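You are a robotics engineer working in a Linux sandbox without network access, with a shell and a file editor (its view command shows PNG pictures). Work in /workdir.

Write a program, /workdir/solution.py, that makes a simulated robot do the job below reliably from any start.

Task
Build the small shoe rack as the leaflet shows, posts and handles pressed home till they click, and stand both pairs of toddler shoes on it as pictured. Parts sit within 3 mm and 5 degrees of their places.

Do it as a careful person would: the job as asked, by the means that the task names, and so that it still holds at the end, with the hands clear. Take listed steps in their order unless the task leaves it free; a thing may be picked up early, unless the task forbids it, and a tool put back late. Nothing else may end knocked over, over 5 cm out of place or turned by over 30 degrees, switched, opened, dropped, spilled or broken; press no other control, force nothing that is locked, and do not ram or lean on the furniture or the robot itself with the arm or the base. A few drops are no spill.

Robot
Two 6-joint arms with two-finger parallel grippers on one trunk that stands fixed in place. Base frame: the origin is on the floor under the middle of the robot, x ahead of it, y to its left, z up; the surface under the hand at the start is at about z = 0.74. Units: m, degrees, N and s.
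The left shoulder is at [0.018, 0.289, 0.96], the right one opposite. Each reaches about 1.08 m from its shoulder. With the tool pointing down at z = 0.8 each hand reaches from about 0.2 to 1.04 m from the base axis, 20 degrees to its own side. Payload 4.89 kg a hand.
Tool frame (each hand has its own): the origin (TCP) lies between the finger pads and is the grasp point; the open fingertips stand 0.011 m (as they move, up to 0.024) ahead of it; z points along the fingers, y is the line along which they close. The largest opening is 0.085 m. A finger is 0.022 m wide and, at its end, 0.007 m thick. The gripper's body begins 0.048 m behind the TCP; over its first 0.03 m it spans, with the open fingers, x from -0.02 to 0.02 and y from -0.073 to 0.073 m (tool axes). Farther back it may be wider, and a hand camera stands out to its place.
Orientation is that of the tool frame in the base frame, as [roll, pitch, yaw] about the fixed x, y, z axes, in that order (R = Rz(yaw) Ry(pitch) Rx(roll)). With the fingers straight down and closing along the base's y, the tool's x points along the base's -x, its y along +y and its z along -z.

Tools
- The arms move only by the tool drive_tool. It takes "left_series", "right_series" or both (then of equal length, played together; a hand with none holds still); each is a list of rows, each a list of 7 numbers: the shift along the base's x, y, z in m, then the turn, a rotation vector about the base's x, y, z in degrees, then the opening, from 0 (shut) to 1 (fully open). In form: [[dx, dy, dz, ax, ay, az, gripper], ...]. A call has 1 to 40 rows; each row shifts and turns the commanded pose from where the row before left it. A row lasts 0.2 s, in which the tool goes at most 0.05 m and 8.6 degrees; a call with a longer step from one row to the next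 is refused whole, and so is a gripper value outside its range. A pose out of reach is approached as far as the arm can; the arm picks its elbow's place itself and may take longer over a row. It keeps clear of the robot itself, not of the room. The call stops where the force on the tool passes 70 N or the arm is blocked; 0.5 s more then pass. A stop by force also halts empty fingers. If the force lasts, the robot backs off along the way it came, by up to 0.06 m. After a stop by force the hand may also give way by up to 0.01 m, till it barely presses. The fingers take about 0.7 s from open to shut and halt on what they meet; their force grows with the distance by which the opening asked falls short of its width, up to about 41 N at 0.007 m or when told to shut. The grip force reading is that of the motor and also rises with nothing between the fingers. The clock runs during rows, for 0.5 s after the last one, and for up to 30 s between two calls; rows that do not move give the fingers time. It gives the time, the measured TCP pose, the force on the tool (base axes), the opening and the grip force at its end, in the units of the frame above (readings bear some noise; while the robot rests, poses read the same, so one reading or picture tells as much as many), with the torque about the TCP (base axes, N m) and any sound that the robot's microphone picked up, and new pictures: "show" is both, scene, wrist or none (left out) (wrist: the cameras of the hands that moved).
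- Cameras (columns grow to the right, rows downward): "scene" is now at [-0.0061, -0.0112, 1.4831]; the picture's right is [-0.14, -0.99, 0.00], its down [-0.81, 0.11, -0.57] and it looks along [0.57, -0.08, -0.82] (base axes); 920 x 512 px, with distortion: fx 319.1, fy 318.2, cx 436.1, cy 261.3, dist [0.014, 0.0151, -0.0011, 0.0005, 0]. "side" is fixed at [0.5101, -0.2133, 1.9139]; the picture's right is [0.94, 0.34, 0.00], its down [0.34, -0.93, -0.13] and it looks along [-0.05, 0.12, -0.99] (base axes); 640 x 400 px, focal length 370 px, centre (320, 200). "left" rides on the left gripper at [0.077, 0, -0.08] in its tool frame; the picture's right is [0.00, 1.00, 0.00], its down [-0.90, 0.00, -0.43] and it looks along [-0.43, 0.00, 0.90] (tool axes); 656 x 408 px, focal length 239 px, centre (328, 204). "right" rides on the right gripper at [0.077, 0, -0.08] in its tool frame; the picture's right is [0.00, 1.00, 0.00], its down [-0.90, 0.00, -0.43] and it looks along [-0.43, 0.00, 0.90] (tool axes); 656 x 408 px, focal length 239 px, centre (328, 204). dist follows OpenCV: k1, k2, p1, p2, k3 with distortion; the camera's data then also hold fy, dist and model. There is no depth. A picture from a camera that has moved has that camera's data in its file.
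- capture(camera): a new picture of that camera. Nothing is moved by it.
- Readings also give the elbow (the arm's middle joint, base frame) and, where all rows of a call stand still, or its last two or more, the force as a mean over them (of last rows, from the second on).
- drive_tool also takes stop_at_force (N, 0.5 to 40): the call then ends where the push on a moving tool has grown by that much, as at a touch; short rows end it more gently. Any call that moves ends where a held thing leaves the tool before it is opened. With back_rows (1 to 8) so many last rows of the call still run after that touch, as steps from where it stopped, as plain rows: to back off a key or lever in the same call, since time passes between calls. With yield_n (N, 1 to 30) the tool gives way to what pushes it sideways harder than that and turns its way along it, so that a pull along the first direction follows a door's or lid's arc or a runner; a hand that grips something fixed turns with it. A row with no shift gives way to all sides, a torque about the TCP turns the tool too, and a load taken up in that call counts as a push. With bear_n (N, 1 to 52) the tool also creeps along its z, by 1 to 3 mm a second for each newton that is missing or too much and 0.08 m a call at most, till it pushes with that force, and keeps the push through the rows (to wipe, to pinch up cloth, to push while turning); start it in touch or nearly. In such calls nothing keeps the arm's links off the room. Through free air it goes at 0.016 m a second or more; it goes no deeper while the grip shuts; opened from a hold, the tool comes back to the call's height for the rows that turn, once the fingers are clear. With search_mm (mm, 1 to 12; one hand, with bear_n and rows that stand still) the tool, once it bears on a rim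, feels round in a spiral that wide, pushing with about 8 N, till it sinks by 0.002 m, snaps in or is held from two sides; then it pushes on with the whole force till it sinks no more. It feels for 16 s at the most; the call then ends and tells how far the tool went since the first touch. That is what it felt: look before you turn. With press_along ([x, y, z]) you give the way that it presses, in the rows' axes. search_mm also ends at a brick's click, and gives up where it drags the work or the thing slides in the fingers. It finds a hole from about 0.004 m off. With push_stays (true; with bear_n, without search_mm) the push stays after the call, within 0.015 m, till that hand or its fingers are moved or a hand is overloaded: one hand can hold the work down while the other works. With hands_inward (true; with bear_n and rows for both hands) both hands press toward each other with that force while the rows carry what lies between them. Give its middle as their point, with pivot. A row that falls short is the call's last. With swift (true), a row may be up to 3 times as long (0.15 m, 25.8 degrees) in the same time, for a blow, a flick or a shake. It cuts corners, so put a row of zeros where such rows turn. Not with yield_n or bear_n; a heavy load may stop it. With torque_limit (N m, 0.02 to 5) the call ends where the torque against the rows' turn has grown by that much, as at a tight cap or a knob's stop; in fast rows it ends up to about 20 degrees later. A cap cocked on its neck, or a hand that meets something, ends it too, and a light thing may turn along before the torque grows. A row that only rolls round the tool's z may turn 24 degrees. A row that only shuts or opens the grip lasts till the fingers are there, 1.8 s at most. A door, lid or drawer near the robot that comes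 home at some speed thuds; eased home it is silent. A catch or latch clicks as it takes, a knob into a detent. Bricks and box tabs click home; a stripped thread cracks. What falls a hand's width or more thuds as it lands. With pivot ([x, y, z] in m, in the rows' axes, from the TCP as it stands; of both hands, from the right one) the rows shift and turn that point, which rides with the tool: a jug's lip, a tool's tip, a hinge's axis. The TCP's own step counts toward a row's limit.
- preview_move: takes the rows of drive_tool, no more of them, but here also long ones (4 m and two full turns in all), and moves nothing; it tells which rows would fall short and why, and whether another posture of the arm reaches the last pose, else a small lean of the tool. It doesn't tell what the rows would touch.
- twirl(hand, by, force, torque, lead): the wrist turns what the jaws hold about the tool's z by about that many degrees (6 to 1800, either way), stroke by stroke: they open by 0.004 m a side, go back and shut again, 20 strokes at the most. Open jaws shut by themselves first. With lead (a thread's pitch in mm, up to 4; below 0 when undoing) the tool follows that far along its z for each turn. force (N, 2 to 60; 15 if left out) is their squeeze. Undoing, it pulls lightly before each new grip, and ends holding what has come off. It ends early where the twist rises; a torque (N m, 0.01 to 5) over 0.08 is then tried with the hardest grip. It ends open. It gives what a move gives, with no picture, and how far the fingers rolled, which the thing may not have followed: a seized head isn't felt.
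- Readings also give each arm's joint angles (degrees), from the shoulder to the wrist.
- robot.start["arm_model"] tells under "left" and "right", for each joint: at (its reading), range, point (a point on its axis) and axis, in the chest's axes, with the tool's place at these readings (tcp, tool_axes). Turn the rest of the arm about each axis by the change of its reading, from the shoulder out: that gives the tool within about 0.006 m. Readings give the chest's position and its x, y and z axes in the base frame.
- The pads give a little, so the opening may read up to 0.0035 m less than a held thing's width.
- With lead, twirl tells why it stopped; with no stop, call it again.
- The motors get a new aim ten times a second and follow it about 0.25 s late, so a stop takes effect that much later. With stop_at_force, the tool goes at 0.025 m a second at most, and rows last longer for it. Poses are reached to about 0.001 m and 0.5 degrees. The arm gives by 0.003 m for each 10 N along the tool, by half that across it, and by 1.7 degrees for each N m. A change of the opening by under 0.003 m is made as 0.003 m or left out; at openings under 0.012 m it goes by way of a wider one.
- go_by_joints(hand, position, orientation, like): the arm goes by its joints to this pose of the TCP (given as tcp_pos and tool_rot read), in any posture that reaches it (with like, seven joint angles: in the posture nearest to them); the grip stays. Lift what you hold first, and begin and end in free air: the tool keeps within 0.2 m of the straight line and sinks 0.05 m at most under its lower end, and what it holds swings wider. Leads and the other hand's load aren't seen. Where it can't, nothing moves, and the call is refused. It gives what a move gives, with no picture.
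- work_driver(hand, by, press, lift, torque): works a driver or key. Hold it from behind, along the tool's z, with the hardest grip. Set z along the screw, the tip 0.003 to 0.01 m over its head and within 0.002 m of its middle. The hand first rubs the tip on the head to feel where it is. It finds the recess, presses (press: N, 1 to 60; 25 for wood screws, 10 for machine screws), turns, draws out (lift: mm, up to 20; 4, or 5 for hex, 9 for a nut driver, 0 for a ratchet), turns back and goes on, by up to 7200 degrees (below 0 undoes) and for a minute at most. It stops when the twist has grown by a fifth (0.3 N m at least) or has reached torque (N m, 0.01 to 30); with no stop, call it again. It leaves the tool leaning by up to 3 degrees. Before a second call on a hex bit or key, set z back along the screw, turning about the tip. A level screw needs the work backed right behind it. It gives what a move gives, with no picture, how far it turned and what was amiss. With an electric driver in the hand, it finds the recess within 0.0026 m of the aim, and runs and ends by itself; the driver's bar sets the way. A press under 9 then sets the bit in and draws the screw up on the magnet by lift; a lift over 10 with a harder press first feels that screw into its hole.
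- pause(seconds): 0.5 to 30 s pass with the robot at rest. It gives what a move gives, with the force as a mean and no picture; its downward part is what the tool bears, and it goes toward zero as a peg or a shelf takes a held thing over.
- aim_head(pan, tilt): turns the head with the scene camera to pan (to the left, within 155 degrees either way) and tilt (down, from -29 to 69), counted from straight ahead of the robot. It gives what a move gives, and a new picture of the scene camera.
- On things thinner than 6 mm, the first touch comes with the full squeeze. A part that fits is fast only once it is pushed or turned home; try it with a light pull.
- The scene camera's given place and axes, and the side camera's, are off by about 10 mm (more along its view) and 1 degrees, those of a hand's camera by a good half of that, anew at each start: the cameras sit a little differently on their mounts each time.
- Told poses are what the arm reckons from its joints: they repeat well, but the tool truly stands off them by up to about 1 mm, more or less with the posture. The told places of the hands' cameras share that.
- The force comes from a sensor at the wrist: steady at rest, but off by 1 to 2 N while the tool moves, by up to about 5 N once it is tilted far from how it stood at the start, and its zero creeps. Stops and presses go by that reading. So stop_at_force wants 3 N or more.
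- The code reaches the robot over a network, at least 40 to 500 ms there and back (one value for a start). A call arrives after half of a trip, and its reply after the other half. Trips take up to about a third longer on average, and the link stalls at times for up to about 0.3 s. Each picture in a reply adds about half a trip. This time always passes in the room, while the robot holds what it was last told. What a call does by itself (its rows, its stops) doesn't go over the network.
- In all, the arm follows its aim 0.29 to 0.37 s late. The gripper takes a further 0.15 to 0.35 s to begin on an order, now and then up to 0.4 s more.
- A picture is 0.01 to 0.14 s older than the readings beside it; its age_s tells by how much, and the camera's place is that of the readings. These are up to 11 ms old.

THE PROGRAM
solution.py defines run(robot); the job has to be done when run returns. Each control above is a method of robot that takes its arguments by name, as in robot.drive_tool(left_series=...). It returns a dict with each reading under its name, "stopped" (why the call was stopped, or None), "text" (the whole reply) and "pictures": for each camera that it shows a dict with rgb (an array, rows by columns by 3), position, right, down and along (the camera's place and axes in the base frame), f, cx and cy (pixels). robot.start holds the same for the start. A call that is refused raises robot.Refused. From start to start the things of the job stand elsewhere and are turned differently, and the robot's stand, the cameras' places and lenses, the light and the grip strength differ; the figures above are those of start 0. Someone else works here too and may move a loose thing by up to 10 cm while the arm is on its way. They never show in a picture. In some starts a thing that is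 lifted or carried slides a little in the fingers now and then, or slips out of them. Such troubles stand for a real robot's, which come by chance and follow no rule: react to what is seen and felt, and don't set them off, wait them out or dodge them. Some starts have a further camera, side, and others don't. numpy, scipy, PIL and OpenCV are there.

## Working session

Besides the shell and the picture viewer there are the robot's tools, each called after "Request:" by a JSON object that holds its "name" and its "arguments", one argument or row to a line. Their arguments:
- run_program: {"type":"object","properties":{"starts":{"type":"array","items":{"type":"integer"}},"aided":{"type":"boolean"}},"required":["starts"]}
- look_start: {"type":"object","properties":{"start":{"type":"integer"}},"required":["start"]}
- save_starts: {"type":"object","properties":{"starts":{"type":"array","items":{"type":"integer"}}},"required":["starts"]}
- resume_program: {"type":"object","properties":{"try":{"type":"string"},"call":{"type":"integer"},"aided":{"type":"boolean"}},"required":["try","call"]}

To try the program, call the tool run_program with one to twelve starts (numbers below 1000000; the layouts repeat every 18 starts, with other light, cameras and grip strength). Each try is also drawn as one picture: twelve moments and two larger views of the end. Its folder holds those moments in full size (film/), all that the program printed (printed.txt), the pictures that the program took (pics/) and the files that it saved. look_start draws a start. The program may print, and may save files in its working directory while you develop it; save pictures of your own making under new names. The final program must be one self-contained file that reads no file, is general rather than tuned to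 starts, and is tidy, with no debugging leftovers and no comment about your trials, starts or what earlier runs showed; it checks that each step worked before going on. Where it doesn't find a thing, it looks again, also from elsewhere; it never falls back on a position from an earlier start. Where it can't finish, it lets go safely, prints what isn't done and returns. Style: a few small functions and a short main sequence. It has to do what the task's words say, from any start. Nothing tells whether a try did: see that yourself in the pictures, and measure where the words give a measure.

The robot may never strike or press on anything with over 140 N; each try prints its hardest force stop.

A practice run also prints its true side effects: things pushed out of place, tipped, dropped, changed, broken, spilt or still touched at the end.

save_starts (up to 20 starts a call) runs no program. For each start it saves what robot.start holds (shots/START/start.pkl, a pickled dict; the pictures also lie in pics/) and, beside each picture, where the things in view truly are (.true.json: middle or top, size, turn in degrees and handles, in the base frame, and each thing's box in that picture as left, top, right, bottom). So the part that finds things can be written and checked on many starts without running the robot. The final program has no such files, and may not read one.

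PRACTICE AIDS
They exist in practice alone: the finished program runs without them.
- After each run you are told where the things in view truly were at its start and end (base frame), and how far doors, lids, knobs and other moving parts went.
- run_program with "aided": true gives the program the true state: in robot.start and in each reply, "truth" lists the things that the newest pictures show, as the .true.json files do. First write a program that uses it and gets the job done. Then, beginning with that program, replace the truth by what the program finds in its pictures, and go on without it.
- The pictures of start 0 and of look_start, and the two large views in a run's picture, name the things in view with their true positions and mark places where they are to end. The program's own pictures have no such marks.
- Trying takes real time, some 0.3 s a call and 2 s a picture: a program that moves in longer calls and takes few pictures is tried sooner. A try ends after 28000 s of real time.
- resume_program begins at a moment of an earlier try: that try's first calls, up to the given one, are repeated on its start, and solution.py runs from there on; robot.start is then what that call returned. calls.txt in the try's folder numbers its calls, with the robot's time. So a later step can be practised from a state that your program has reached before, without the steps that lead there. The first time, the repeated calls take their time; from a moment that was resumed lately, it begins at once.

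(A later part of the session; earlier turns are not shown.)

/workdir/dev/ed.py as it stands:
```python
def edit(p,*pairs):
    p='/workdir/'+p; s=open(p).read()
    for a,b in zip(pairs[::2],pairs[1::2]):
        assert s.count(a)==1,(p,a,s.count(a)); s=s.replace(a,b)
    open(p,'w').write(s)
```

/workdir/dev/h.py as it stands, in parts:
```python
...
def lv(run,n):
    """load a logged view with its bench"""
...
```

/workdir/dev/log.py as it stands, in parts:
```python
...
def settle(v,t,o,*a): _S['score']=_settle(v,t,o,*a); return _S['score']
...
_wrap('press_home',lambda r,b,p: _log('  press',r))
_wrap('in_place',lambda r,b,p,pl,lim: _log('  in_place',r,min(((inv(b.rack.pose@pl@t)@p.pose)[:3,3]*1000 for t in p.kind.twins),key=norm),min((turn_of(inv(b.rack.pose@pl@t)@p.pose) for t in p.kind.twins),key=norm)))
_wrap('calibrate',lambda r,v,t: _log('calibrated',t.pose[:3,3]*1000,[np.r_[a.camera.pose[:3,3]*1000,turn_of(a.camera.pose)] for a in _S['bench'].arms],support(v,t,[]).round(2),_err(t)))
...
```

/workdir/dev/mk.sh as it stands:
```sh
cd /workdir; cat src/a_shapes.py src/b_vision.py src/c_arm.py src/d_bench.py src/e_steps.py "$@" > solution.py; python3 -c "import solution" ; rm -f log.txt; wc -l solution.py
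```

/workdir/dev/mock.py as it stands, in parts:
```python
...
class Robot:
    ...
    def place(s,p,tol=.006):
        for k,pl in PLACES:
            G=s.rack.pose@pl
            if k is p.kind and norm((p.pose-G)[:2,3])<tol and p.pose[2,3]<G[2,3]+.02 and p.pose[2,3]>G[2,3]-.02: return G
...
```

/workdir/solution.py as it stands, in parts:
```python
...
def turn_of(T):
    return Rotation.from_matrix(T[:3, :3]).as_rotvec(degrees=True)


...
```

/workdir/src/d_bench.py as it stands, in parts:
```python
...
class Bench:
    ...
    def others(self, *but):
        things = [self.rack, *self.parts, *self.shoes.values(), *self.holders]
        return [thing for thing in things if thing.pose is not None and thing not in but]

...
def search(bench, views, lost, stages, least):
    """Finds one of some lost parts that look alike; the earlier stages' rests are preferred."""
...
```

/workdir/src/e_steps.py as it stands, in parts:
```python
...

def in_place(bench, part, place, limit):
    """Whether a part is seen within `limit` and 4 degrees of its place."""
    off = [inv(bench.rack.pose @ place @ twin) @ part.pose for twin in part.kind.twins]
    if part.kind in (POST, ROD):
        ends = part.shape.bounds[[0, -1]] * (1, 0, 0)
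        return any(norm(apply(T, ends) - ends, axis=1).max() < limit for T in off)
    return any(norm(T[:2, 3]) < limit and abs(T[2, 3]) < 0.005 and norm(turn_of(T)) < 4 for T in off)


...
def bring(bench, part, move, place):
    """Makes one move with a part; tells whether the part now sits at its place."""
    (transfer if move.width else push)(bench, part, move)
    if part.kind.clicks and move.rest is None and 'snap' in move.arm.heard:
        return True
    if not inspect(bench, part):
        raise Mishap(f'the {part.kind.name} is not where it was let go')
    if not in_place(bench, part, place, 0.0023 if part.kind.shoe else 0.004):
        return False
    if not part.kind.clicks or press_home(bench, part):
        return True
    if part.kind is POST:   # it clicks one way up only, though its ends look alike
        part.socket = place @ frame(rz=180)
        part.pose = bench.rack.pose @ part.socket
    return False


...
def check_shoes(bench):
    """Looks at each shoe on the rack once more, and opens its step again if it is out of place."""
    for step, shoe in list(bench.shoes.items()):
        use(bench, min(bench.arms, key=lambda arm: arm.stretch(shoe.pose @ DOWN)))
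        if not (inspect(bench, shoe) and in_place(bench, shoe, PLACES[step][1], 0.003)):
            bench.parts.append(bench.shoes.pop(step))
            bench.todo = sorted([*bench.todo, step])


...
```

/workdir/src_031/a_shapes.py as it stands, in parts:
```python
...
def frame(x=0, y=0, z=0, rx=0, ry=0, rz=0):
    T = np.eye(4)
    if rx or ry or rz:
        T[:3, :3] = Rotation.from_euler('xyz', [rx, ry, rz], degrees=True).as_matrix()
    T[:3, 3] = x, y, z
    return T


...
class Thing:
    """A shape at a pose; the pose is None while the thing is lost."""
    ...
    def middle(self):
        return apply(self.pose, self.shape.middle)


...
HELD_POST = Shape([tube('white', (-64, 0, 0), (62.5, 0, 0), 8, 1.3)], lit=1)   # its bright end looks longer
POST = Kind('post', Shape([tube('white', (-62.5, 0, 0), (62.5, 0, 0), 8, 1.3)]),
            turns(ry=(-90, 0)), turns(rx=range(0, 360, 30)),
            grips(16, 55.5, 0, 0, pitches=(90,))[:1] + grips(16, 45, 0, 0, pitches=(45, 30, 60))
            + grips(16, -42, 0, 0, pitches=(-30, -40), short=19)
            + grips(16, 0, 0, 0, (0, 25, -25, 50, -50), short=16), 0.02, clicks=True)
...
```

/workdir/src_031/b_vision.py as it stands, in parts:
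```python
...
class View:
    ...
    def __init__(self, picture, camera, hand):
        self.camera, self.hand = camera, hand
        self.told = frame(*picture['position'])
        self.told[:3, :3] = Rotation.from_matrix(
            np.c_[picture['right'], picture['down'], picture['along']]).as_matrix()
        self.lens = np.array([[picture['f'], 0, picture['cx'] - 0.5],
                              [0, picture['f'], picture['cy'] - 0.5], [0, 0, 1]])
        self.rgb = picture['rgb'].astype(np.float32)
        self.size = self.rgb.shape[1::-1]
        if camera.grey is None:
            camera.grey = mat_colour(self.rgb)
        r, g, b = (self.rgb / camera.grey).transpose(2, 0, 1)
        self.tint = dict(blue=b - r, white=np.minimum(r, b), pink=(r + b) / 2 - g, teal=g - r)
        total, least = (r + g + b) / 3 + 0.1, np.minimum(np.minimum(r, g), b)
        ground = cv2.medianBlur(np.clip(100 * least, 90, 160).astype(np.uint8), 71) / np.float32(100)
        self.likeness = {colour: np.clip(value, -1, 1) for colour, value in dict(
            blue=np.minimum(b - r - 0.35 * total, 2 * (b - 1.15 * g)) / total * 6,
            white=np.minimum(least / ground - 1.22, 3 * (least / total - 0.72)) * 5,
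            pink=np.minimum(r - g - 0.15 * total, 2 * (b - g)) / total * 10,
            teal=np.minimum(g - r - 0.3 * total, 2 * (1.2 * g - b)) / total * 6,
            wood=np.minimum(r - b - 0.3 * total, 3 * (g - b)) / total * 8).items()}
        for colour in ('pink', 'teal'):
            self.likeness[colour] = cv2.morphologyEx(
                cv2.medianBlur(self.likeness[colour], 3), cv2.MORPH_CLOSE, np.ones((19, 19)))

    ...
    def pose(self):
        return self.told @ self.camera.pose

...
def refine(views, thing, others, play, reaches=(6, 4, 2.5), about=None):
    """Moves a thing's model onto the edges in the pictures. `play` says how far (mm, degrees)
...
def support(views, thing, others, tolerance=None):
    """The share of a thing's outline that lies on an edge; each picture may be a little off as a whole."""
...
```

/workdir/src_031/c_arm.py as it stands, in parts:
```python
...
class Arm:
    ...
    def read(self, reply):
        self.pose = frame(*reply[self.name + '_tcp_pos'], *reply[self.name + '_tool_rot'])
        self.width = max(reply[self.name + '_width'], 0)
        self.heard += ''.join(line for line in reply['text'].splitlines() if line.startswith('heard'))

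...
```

```bash
cd /workdir; cat > /tmp/q9.py <<'E'
exec(open('/workdir/dev/h.py').read())
def retint(v,k):
    r,g,b=(v.rgb/v.camera.grey).transpose(2,0,1); v.tint['white']=np.minimum(r-k*(b-r),b) if k else np.minimum(r,b)
if sys.argv[1]=='a':
  for run,n in (('031_start135',21),('031_start153',21),('028_start99',21),('025_start86',21),('019_start61',21),('019_start44',21),('025_start85',21),('025_start91',21),('028_start98',21),('020_start72',40),('020_start83',186)):
    v,b=lv(run,n); tool=v.hand.pose
    p=min((p for p in b.parts if p.kind is POST and p.pose is not None),key=lambda p:norm(p.middle()-tool[:3,3])); others=b.others(p)
    about=frame(*(tool-p.pose)[:3,3])@p.pose
    for k in (0,.5,1):
        retint(v,k); res=[]
        for tip in (0,3,-3,7,-7,12,-12):
            m=Thing(HELD_POST,tool@frame(ry=tip)@inv(tool)@p.pose); refine([v],m,others,(4,1,2,.1,1,.2),(10,6,4,2.5),about)
            res.append(support([v],m,others))
        print(run,k,np.array(res))
else:
  import re
  D={}
  for f in sorted(glob.glob('/workdir/runs/02[58]*/log.txt')+glob.glob('/workdir/runs/031*/log.txt')):
    run=f.split('/')[3]; c=Counter()
    for l in open(f):
        m=re.search(r'confirm (.*) \[(\d+)\] True',l)
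        if not m or m[1]=='rack': continue
        c[m[1]]+=1
        if c[m[1]] not in (1,3): continue
        v,b=lv(run,int(m[2])); ps=[p for p in b.others() if p.kind and p.kind.name==m[1]]
        p=min(ps,key=lambda p:norm((p.middle()-v.hand.pose[:3,3])[:2])); res=[]
        for k in (0,.5,1):
            retint(v,k); t=Thing(p.shape,p.pose,p.kind); s=settle([v],t,b.others(p),flat=c[m[1]]==3 and p.shape.soft); res.append(np.r_[t.middle()*1000,s])
        D.setdefault(m[1].split()[-2] if 'shoe' in m[1] else m[1],[]).append(res)
    if time.process_time()>100: break
  for k,a in D.items():
    a=np.array(a); print(k,len(a),'score',a[:,:,3].mean(0),'min',a[:,:,3].min(0),'shift p90',[np.percentile(norm(a[:,i,:2]-a[:,0,:2],axis=1),(50,90,100)) for i in (1,2)])
E
export OMP_NUM_THREADS=1; python /tmp/q9.py a > /tmp/qa.txt & python /tmp/q9.py b; wait; cat /tmp/qa.txt
```

```text
post 26 score [0.74 0.74 0.74] min [0.68 0.68 0.68] shift p90 [array([0.02, 0.04, 0.06]), array([0.03, 0.08, 0.16])]
end rail 26 score [0.94 0.94 0.94] min [0.93 0.93 0.93] shift p90 [array([0., 0., 0.]), array([0., 0., 0.])]
rod 26 score [0.95 0.95 0.95] min [0.92 0.91 0.91] shift p90 [array([0.01, 0.05, 0.09]), array([0.02, 0.09, 0.13])]
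handle 26 score [0.97 0.97 0.97] min [0.94 0.94 0.94] shift p90 [array([0.02, 0.04, 0.17]), array([0.03, 0.06, 0.17])]
pink 52 score [0.8 0.8 0.8] min [0.68 0.68 0.68] shift p90 [array([0.01, 0.04, 0.3 ]), array([0.01, 0.03, 0.19])]
teal 52 score [0.83 0.83 0.83] min [0.71 0.71 0.71] shift p90 [array([0.01, 0.07, 0.91]), array([0.02, 0.07, 0.37])]
031_start135 0 [0.48 0.54 0.55 0.57 0.11 0.4  0.  ]
031_start135 0.5 [0.58 0.66 0.65 0.66 0.11 0.4  0.05]
031_start135 1 [0.81 0.74 0.81 0.63 0.26 0.37 0.23]
031_start153 0 [0.57 0.53 0.63 0.46 0.19 0.33 0.17]
031_start153 0.5 [0.8  0.65 0.8  0.51 0.27 0.24 0.22]
031_start153 1 [0.83 0.74 0.83 0.69 0.31 0.29 0.26]
028_start99 0 [0.58 0.6  0.67 0.57 0.04 0.47 0.17]
028_start99 0.5 [0.72 0.67 0.74 0.62 0.07 0.4  0.17]
028_start99 1 [0.84 0.75 0.84 0.68 0.32 0.4  0.29]
025_start86 0 [0.5  0.41 0.52 0.55 0.04 0.45 0.  ]
025_start86 0.5 [0.65 0.61 0.66 0.64 0.08 0.41 0.09]
025_start86 1 [0.84 0.7  0.83 0.65 0.31 0.31 0.23]
019_start61 0 [0.48 0.61 0.46 0.57 0.04 0.42 0.  ]
019_start61 0.5 [0.62 0.62 0.57 0.57 0.08 0.35 0.  ]
019_start61 1 [0.69 0.65 0.71 0.54 0.12 0.28 0.09]
019_start44 0 [0.53 0.42 0.3  0.54 0.07 0.45 0.  ]
019_start44 0.5 [0.82 0.76 0.57 0.67 0.15 0.34 0.17]
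019_start44 1 [0.84 0.82 0.66 0.53 0.32 0.37 0.3 ]
025_start85 0 [0.57 0.39 0.54 0.46 0.08 0.46 0.  ]
025_start85 0.5 [0.64 0.45 0.68 0.49 0.21 0.42 0.14]
025_start85 1 [0.82 0.61 0.79 0.66 0.32 0.37 0.23]
025_start91 0 [0.61 0.58 0.65 0.47 0.12 0.45 0.  ]
025_start91 0.5 [0.81 0.74 0.81 0.62 0.4  0.4  0.04]
025_start91 1 [0.84 0.73 0.84 0.54 0.4  0.31 0.21]
028_start98 0 [0.64 0.58 0.56 0.51 0.17 0.46 0.  ]
028_start98 0.5 [0.64 0.55 0.63 0.5  0.17 0.44 0.05]
028_start98 1 [0.79 0.64 0.74 0.53 0.21 0.36 0.1 ]
020_start72 0 [0.41 0.68 0.26 0.78 0.   0.89 0.09]
020_start72 0.5 [0.41 0.68 0.29 0.78 0.   0.89 0.09]
020_start72 1 [0.41 0.68 0.29 0.78 0.   0.89 0.13]
020_start83 0 [0.24 0.25 0.32 0.2  0.35 0.2  0.56]
020_start83 0.5 [0.19 0.23 0.26 0.18 0.35 0.2  0.56]
020_start83 1 [0.19 0.23 0.26 0.2  0.35 0.2  0.56]
```

```bash
cd /workdir; python - <<'E'
exec(open('/workdir/dev/ed.py').read())
edit('src/b_vision.py',"white=np.minimum(r, b), pink","white=np.minimum(2 * r - b, b), pink")
edit('src/e_steps.py',
'''def in_place(bench, part, place, limit):
    """Whether a part is seen within `limit` and 4 degrees of its place."""''',
'''def in_place(bench, part, place, limit, degrees=4):
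    """Whether a part is seen within `limit` and so many degrees of its place."""''',
"norm(turn_of(T)) < 4 for","norm(turn_of(T)) < degrees for",
"    if not in_place(bench, part, place, 0.0023 if part.kind.shoe else 0.004):",
"    if not in_place(bench, part, place, *((0.0023, 3) if part.kind.shoe else (0.004, 4))):",
"def in_place(bench, part, place, limit, degrees=4):","def in_place(bench, part, place, limit, degrees):",
"PLACES[step][1], 0.003))","PLACES[step][1], 0.003, 4))")
edit('dev/log.py',"lambda r,b,p,pl,lim:","lambda r,b,p,pl,*lim:")
E
sh dev/mk.sh; awk 'length>120' solution.py; diff -r src_031 src; export OMP_NUM_THREADS=1; (python dev/mock.py 4 0.08 0.08 3 > /tmp/m1.txt 2>&1 &  python dev/mock.py 13 > /tmp/m2.txt 2>&1; wait); tail -8 /tmp/m1.txt /tmp/m2.txt 2>/dev/null || (tail -n 8 /tmp/m1.txt; tail -n 8 /tmp/m2.txt)
```

```text
1426 solution.py
diff -r src_031/b_vision.py src/b_vision.py
27c27
<         self.tint = dict(blue=b - r, white=np.minimum(r, b), pink=(r + b) / 2 - g, teal=g - r)
---
>         self.tint = dict(blue=b - r, white=np.minimum(2 * r - b, b), pink=(r + b) / 2 - g, teal=g - r)
diff -r src_031/d_bench.py src/d_bench.py
135c135,136
< SEEN = 0.6
---
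> SEEN = 0.6    # the share of its outline by which a thing counts as seen
> MAT = 0.012   # the mat's thickness; nothing can lie lower than the table under it
178c179,180
<         return (score + fill / 4, score, model) if fill > 0.2 and score + fill / 4 > best[0] + margin else best
---
>         merit = score + fill / 4 - 20 * max(bench.origin[2] - MAT - model.skin()[:, 2].min(), 0)
>         return (merit, score, model) if fill > 0.2 and merit > best[0] + margin else best
230c232
<     grid = frame(*bench.origin - (0.12, 0, 0.012)) @ np.diag([CELL, CELL, 1, 1])
---
>     grid = frame(*bench.origin - (0.12, 0, MAT)) @ np.diag([CELL, CELL, 1, 1])
351c353,355
<     leans = [mm(z=30, rx=a) @ mm(z=-30) for a in ((0, 10, -10, 20, -20) if kind.shoe else (0,))]
---
>     roll = np.degrees(np.arctan2(pose[2, 1], pose[2, 2]))   # a shoe rights itself between the fingers
>     leans = [mm(z=30, rx=a) @ mm(z=-30) for a in (range(-50, 51, 10) if kind.shoe else [0])
>              if min(abs(a), abs(a + roll)) < 21]
diff -r src_031/e_steps.py src/e_steps.py
167,168c167,168
< def in_place(bench, part, place, limit):
<     """Whether a part is seen within `limit` and 4 degrees of its place."""
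---
> def in_place(bench, part, place, limit, degrees):
>     """Whether a part is seen within `limit` and so many degrees of its place."""
173c173
<     return any(norm(T[:2, 3]) < limit and abs(T[2, 3]) < 0.005 and norm(turn_of(T)) < 4 for T in off)
---
>     return any(norm(T[:2, 3]) < limit and abs(T[2, 3]) < 0.005 and norm(turn_of(T)) < degrees for T in off)
206c206
<     if not in_place(bench, part, place, 0.0023 if part.kind.shoe else 0.004):
---
>     if not in_place(bench, part, place, *((0.0023, 3) if part.kind.shoe else (0.004, 4))):
222c222
<         if not (inspect(bench, shoe) and in_place(bench, shoe, PLACES[step][1], 0.003)):
---
>         if not (inspect(bench, shoe) and in_place(bench, shoe, PLACES[step][1], 0.003, 4)):
239c239,240
<             (kind, place), part, move, upset = PLACES[bench.todo[0]], None, None, False
---
>             (kind, place), move, upset = PLACES[bench.todo[0]], None, False
>             part = next(part for part in bench.parts if part.kind is kind)   # the suspect, if none is chosen
Still running in the background as job /tmp/bash_jobs.1000/0b6920b1ecbf (pid 15307).
```

```bash
tail -n 12 /tmp/m1.txt; echo; tail -n 8 /tmp/m2.txt; ps aux | grep mock | head
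```

```text
[]
placed 17 of 17; sim 475 real 125
    get_to_know/learn_cameras/look_around/travel (0.097, [-0.07, 0.47, 1.36], [0.34, 0.17, 1.17, 0.0, -0.0, 0.0, 0.0])
    get_to_know/learn_cameras/use/park (0.101, [-0.06, 0.46, 1.37], [0.35, 0.2, 1.2, 7.97, -0.7, 0.0, 24.29])
    do_job/pick_up/approach/look_at/travel (0.104, [-0.07, 0.46, 1.36], [0.35, 0.19, 1.02, -0.0, -0.0, 0.0, -17.88])
    do_job/put_in/travel (0.108, [-0.06, 0.46, 1.37], [0.37, 0.18, 1.03, -3.26, -1.33, 0.0, -17.87])
    do_job/pick_up/approach/travel (0.117, [-0.07, 0.45, 1.36], [0.34, 0.27, 0.93, 11.53, -2.42, 0.0, -4.75])
wrist [0.068, 0.069, 0.069, 0.069, 0.07, 0.07, 0.081, 0.081, 0.081, 0.12]
agent    15456  0.0  0.0   4320  2672 ?        S    18:48   0:00 grep mock
```

```bash
kill -INT 15320; sleep 2; tail -n 40 /tmp/m1.txt | cut -c1-170; ps aux | grep -c "mock.py"
```

```text
2
```

```bash
sleep 3; ps aux | grep "mock.py"; tail -n 40 /tmp/m1.txt | cut -c1-170; cat /workdir/dev/mock.py | head -150; which py-spy gdb
```

```text
agent    15495  0.0  0.0   4320  2640 ?        S    18:48   0:00 grep mock.py
"""kinematic mock: python3 dev/mock.py LAYOUT [slip_prob move_prob seed]"""
import sys,os,pickle,time,numpy as np,cv2
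lay=sys.argv[1]; ps,pm,seed=(list(map(float,sys.argv[2:]))+[0,0,0])[:3]
os.makedirs(f'/tmp/mock{lay}',exist_ok=True); os.chdir(f'/tmp/mock{lay}')
exec(compile(open('/workdir/solution.py').read(),'solution.py','exec'))
rng=np.random.default_rng(int(seed)); K={k.name:k for k in [POST,RAIL,ROD,HANDLE,*SHOES]}
COL=dict(blue=(40,75,130),white=(215,215,220),pink=(190,110,150),teal=(40,120,115))
import traceback,types
ELB={}; LA=None; WR=[]
def elbow(a,T):
    w=a.wrist(T)[1][2]-a.shoulder; d=norm(w); el=np.arctan2(w[2],np.hypot(*w[:2]))+np.arccos((.425**2+d*d-.392**2)/(2*.425*d))
    return a.shoulder+.425*np.r_[np.cos(el)*w[:2]/norm(w[:2]),np.sin(el)]
def elbow_note(s,T):
    global LA
    LA=LA or Arm(s,'left'); e=elbow(LA,T); key='/'.join(f.name for f in traceback.extract_stack() if f.filename=='solution.py' and f.name not in('run','work_through','fit','bring','drive','move','carry','<lambda>','transfer'))
    WR.append(round(s.wall-LA.wrist(T)[1][:,1].max(),3).item())
    ELB[key]=min(ELB.get(key,(9,)),(round(s.wall-e[1],3).item(),e.round(2).tolist(),LA.coordinates(T).round(2).tolist()))
class Robot:
    class Refused(Exception): pass
    def __init__(s):
        s.start=pickle.load(open(f'/workdir/shots/{lay}/start.pkl','rb')); d=pickle.load(open(f'/workdir/runs/011_start{lay}/v016.pkl','rb'))
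        s.rack=Thing(TIER,d['rack']); s.z=d['rack'][2,3]; s.wall=d['wall']; s.parts=[Thing(K[k].shape,p,K[k]) for k,p in d['parts']]
        s.T={h:frame(*s.start[h+'_tcp_pos'],*s.start[h+'_tool_rot']) for h in('left','right')}; s.w=dict(left=.085,right=.085); s.held={}; s.t=0; s.slip=None; s.snapped=set()
    def reply(s,stopped=None,text=''):
        r=dict(stopped=stopped,text=text,time_s=s.t)
        for h,T in s.T.items(): r.update({h+'_tcp_pos':T[:3,3].tolist(),h+'_tool_rot':Rotation.from_matrix(T[:3,:3]).as_euler('xyz',degrees=True).tolist(),h+'_width':s.w[h],h+'_ft_force':[0,0,0]})
        return r
    def place(s,p,tol=.006):
        for k,pl in PLACES:
            G=s.rack.pose@pl
            if k is p.kind and norm((p.pose-G)[:2,3])<tol and p.pose[2,3]<G[2,3]+.02 and p.pose[2,3]>G[2,3]-.02: return G
    def drop(s,p,wild=False):
        G=s.place(p)
        if G is not None and not wild: p.pose[2,3]=G[2,3]; return
        rest=p.kind.rests[rng.integers(len(p.kind.rests))] if wild else p.kind.rests[0]
        if wild and p.kind is POST: rest=p.kind.rests[1]
        x,y=p.middle()[:2]
        if wild: x,y=s.rack.pose[:2,3]+(-.19,rng.choice([-.29,-.33,0.0])*(p.kind is not ROD)+(p.kind is ROD)*-.2)
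        p.pose=frame(x,y,rz=heading(p.pose))@lying(p.shape,rest,s.z)
    def drive_tool(s,left_series=None,right_series=None,**o):
        h='left' if left_series else 'right'; rows=np.array(left_series or right_series); text=''; s.t+=.6
        assert len(rows)<=40 and norm(rows[:,:3],axis=1).max()<=.05 and norm(rows[:,3:6],axis=1).max()<=8.6 and (rows[:,6]>=0).all() and (rows[:,6]<=1).all()
        if 'bear_n' in o: return s.reply(None,'heard: snap' if o['bear_n']>30 else '')
        for r in rows:
            s.t+=.2; T=s.T[h]; N=twist(T[:3,3]+r[:3],r[3:6])@frame(*-T[:3,3])@T; s.T[h]=N; w=r[6]*.085
            if h=='left': elbow_note(s,N)
            if h in s.held and w>s.w[h]: s.drop(s.held.pop(h)[0])
            if h not in s.held:
                s.w[h]=w
                for p in s.parts if w==0 else []:
                    q=apply(inv(N),p.skin()); q=q[(abs(q[:,0])<.011)&(abs(q[:,2]-.005)<.019)&(abs(q[:,1])<.032)]
                    if len(q)>2:
                        s.w[h]=min((g[1] for g in p.kind.grips),key=lambda g:abs(g-np.ptp(q[:,1]))); s.held[h]=p,inv(N)@p.pose; s.slip=rng.integers(4,12) if rng.random()<ps else None; break
            else:
                p,G=s.held[h]; p.pose=N@G; P=s.place(p); low=(p.pose[2,3]-P[2,3]) if P is not None else p.skin()[:,2].min()-s.z
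                if s.slip is not None:
                    s.slip-=1
                    if s.slip==0: s.held.pop(h); s.w[h]=0; s.slip=None; s.drop(p,True); return s.reply('the held thing left the tool')
                if low<0 and r[2]<0:
                    s.T[h]=up(N,-low); p.pose=s.T[h]@G
                    if o: return s.reply('changed by as much as was asked')
                    if P is not None and p.kind.clicks and p not in s.snapped: s.snapped.add(p); text='heard: snap'
        if not s.held and not o and rng.random()<pm:
            p=min(s.parts,key=lambda p:norm(p.middle()-s.T[h][:3,3]))
            if s.place(p) is None and p.kind is not POST: p.pose=frame(*rng.uniform(-.025,.025,2))@p.pose
        return s.reply(None,text)
    def capture(s,camera):
        T=s.T[camera]; C=frame(.077,0,-.08); C[:3,:3]=Rotation.from_matrix(np.c_[(0,1,0),(-.9,0,-.43),(-.43,0,.9)]).as_matrix(); C=T@C
        v,u=np.mgrid[:408,:656]; rays=np.dstack([(u-327.5)/239,(v-203.5)/239,np.ones(u.shape)])@C[:3,:3].T; eye=C[:3,3]
        D=np.where(rays[...,2]<-.01,(s.z-eye[2])/np.minimum(rays[...,2],-.01),9); P=eye+rays*D[...,None]-s.rack.pose[:3,3]
        im=np.zeros((408,656,3),np.float32)+(110,110,112); im[(P[...,1]<s.wall-s.rack.pose[1,3])&(P[...,1]>-.62)&(P[...,0]>-.3)&(P[...,0]<.3)]=(150,105,55)
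        im[(abs(P[...,1])<.46)&(P[...,0]>-.275)&(P[...,0]<.085)]=(85,85,90); D=D+.002
        for t in [s.rack,*s.parts,Thing(hand_shape(round(1000*s.w[camera])),T)]:
            e=apply(inv(t.pose),eye)
            for pc in t.shape.pieces:
                q=apply(inv(C)@t.pose,pc.corners)
                if q[:,2].max()<.01: continue
                px=q[:,:2]/np.maximum(q[:,2:],1e-3)*239+(327.5,203.5); (a,b),(c,d)=np.clip(px.min(0),0,(656,408)).astype(int),np.clip(px.max(0)+2,0,(656,408)).astype(int)
                if a>=c or b>=d: continue
                sl=(rays[b:d,a:c]@(t.pose[:3,:3]@pc.planes[:,:3].T)+1e-12).astype(np.float32); re=-(pc.planes[:,:3]@e+pc.planes[:,3]).astype(np.float32)/sl
                en=np.where(sl<0,re,0).max(2); hit=(en>0)&(en<np.minimum(np.where(sl>0,re,9).min(2),D[b:d,a:c]))
                D[b:d,a:c][hit]=en[hit]; im[b:d,a:c][hit]=COL.get(pc.colour,(200,200,200) if t.kind else (20,20,20))
        r=s.reply(); r['pictures']={camera:dict(rgb=cv2.GaussianBlur(im,(0,0),.8).astype(np.uint8),position=eye,right=C[:3,0],down=C[:3,1],along=C[:3,2],f=239,cx=328,cy=204)}
        return r
    def pause(s,seconds): s.t+=seconds; return s.reply()
R=Robot(); t0=time.time(); run(R)
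print([(p.kind.name,(p.middle()-R.rack.pose[:3,3]).round(3)*1000) for p in R.parts if R.place(p,.003) is None]); print('placed',sum(R.place(p,.003) is not None for p in R.parts),'of 17; sim',round(R.t),'real',round(time.time()-t0))
for k,v in sorted(ELB.items(),key=lambda kv:kv[1])[:5]: print('   ',k,v)
print('wrist',sorted(WR)[:60:6])which: no py-spy in (/usr/local/sbin:/usr/local/bin:/usr/sbin:/usr/bin:/sbin:/bin)
which: no gdb in (/usr/local/sbin:/usr/local/bin:/usr/sbin:/usr/bin:/sbin:/bin)
```

```bash
cd /workdir; kill -9 15320; cp solution.py /tmp/clean_032.py; rm -rf src_032; cp -r src src_032; sed -e "s#/workdir/solution.py#/tmp/clean_032.py#" -e "s#^import sys,os#import faulthandler; faulthandler.dump_traceback_later(120,repeat=True)\nimport sys,os#" dev/mock.py > /tmp/mock2.py; (OMP_NUM_THREADS=1 nohup timeout 1500 nice python -u /tmp/mock2.py 4 0.08 0.08 3 > /tmp/m1.txt 2>&1 &); sh dev/mk.sh dev/log.py
```

```text
1501 solution.py
```

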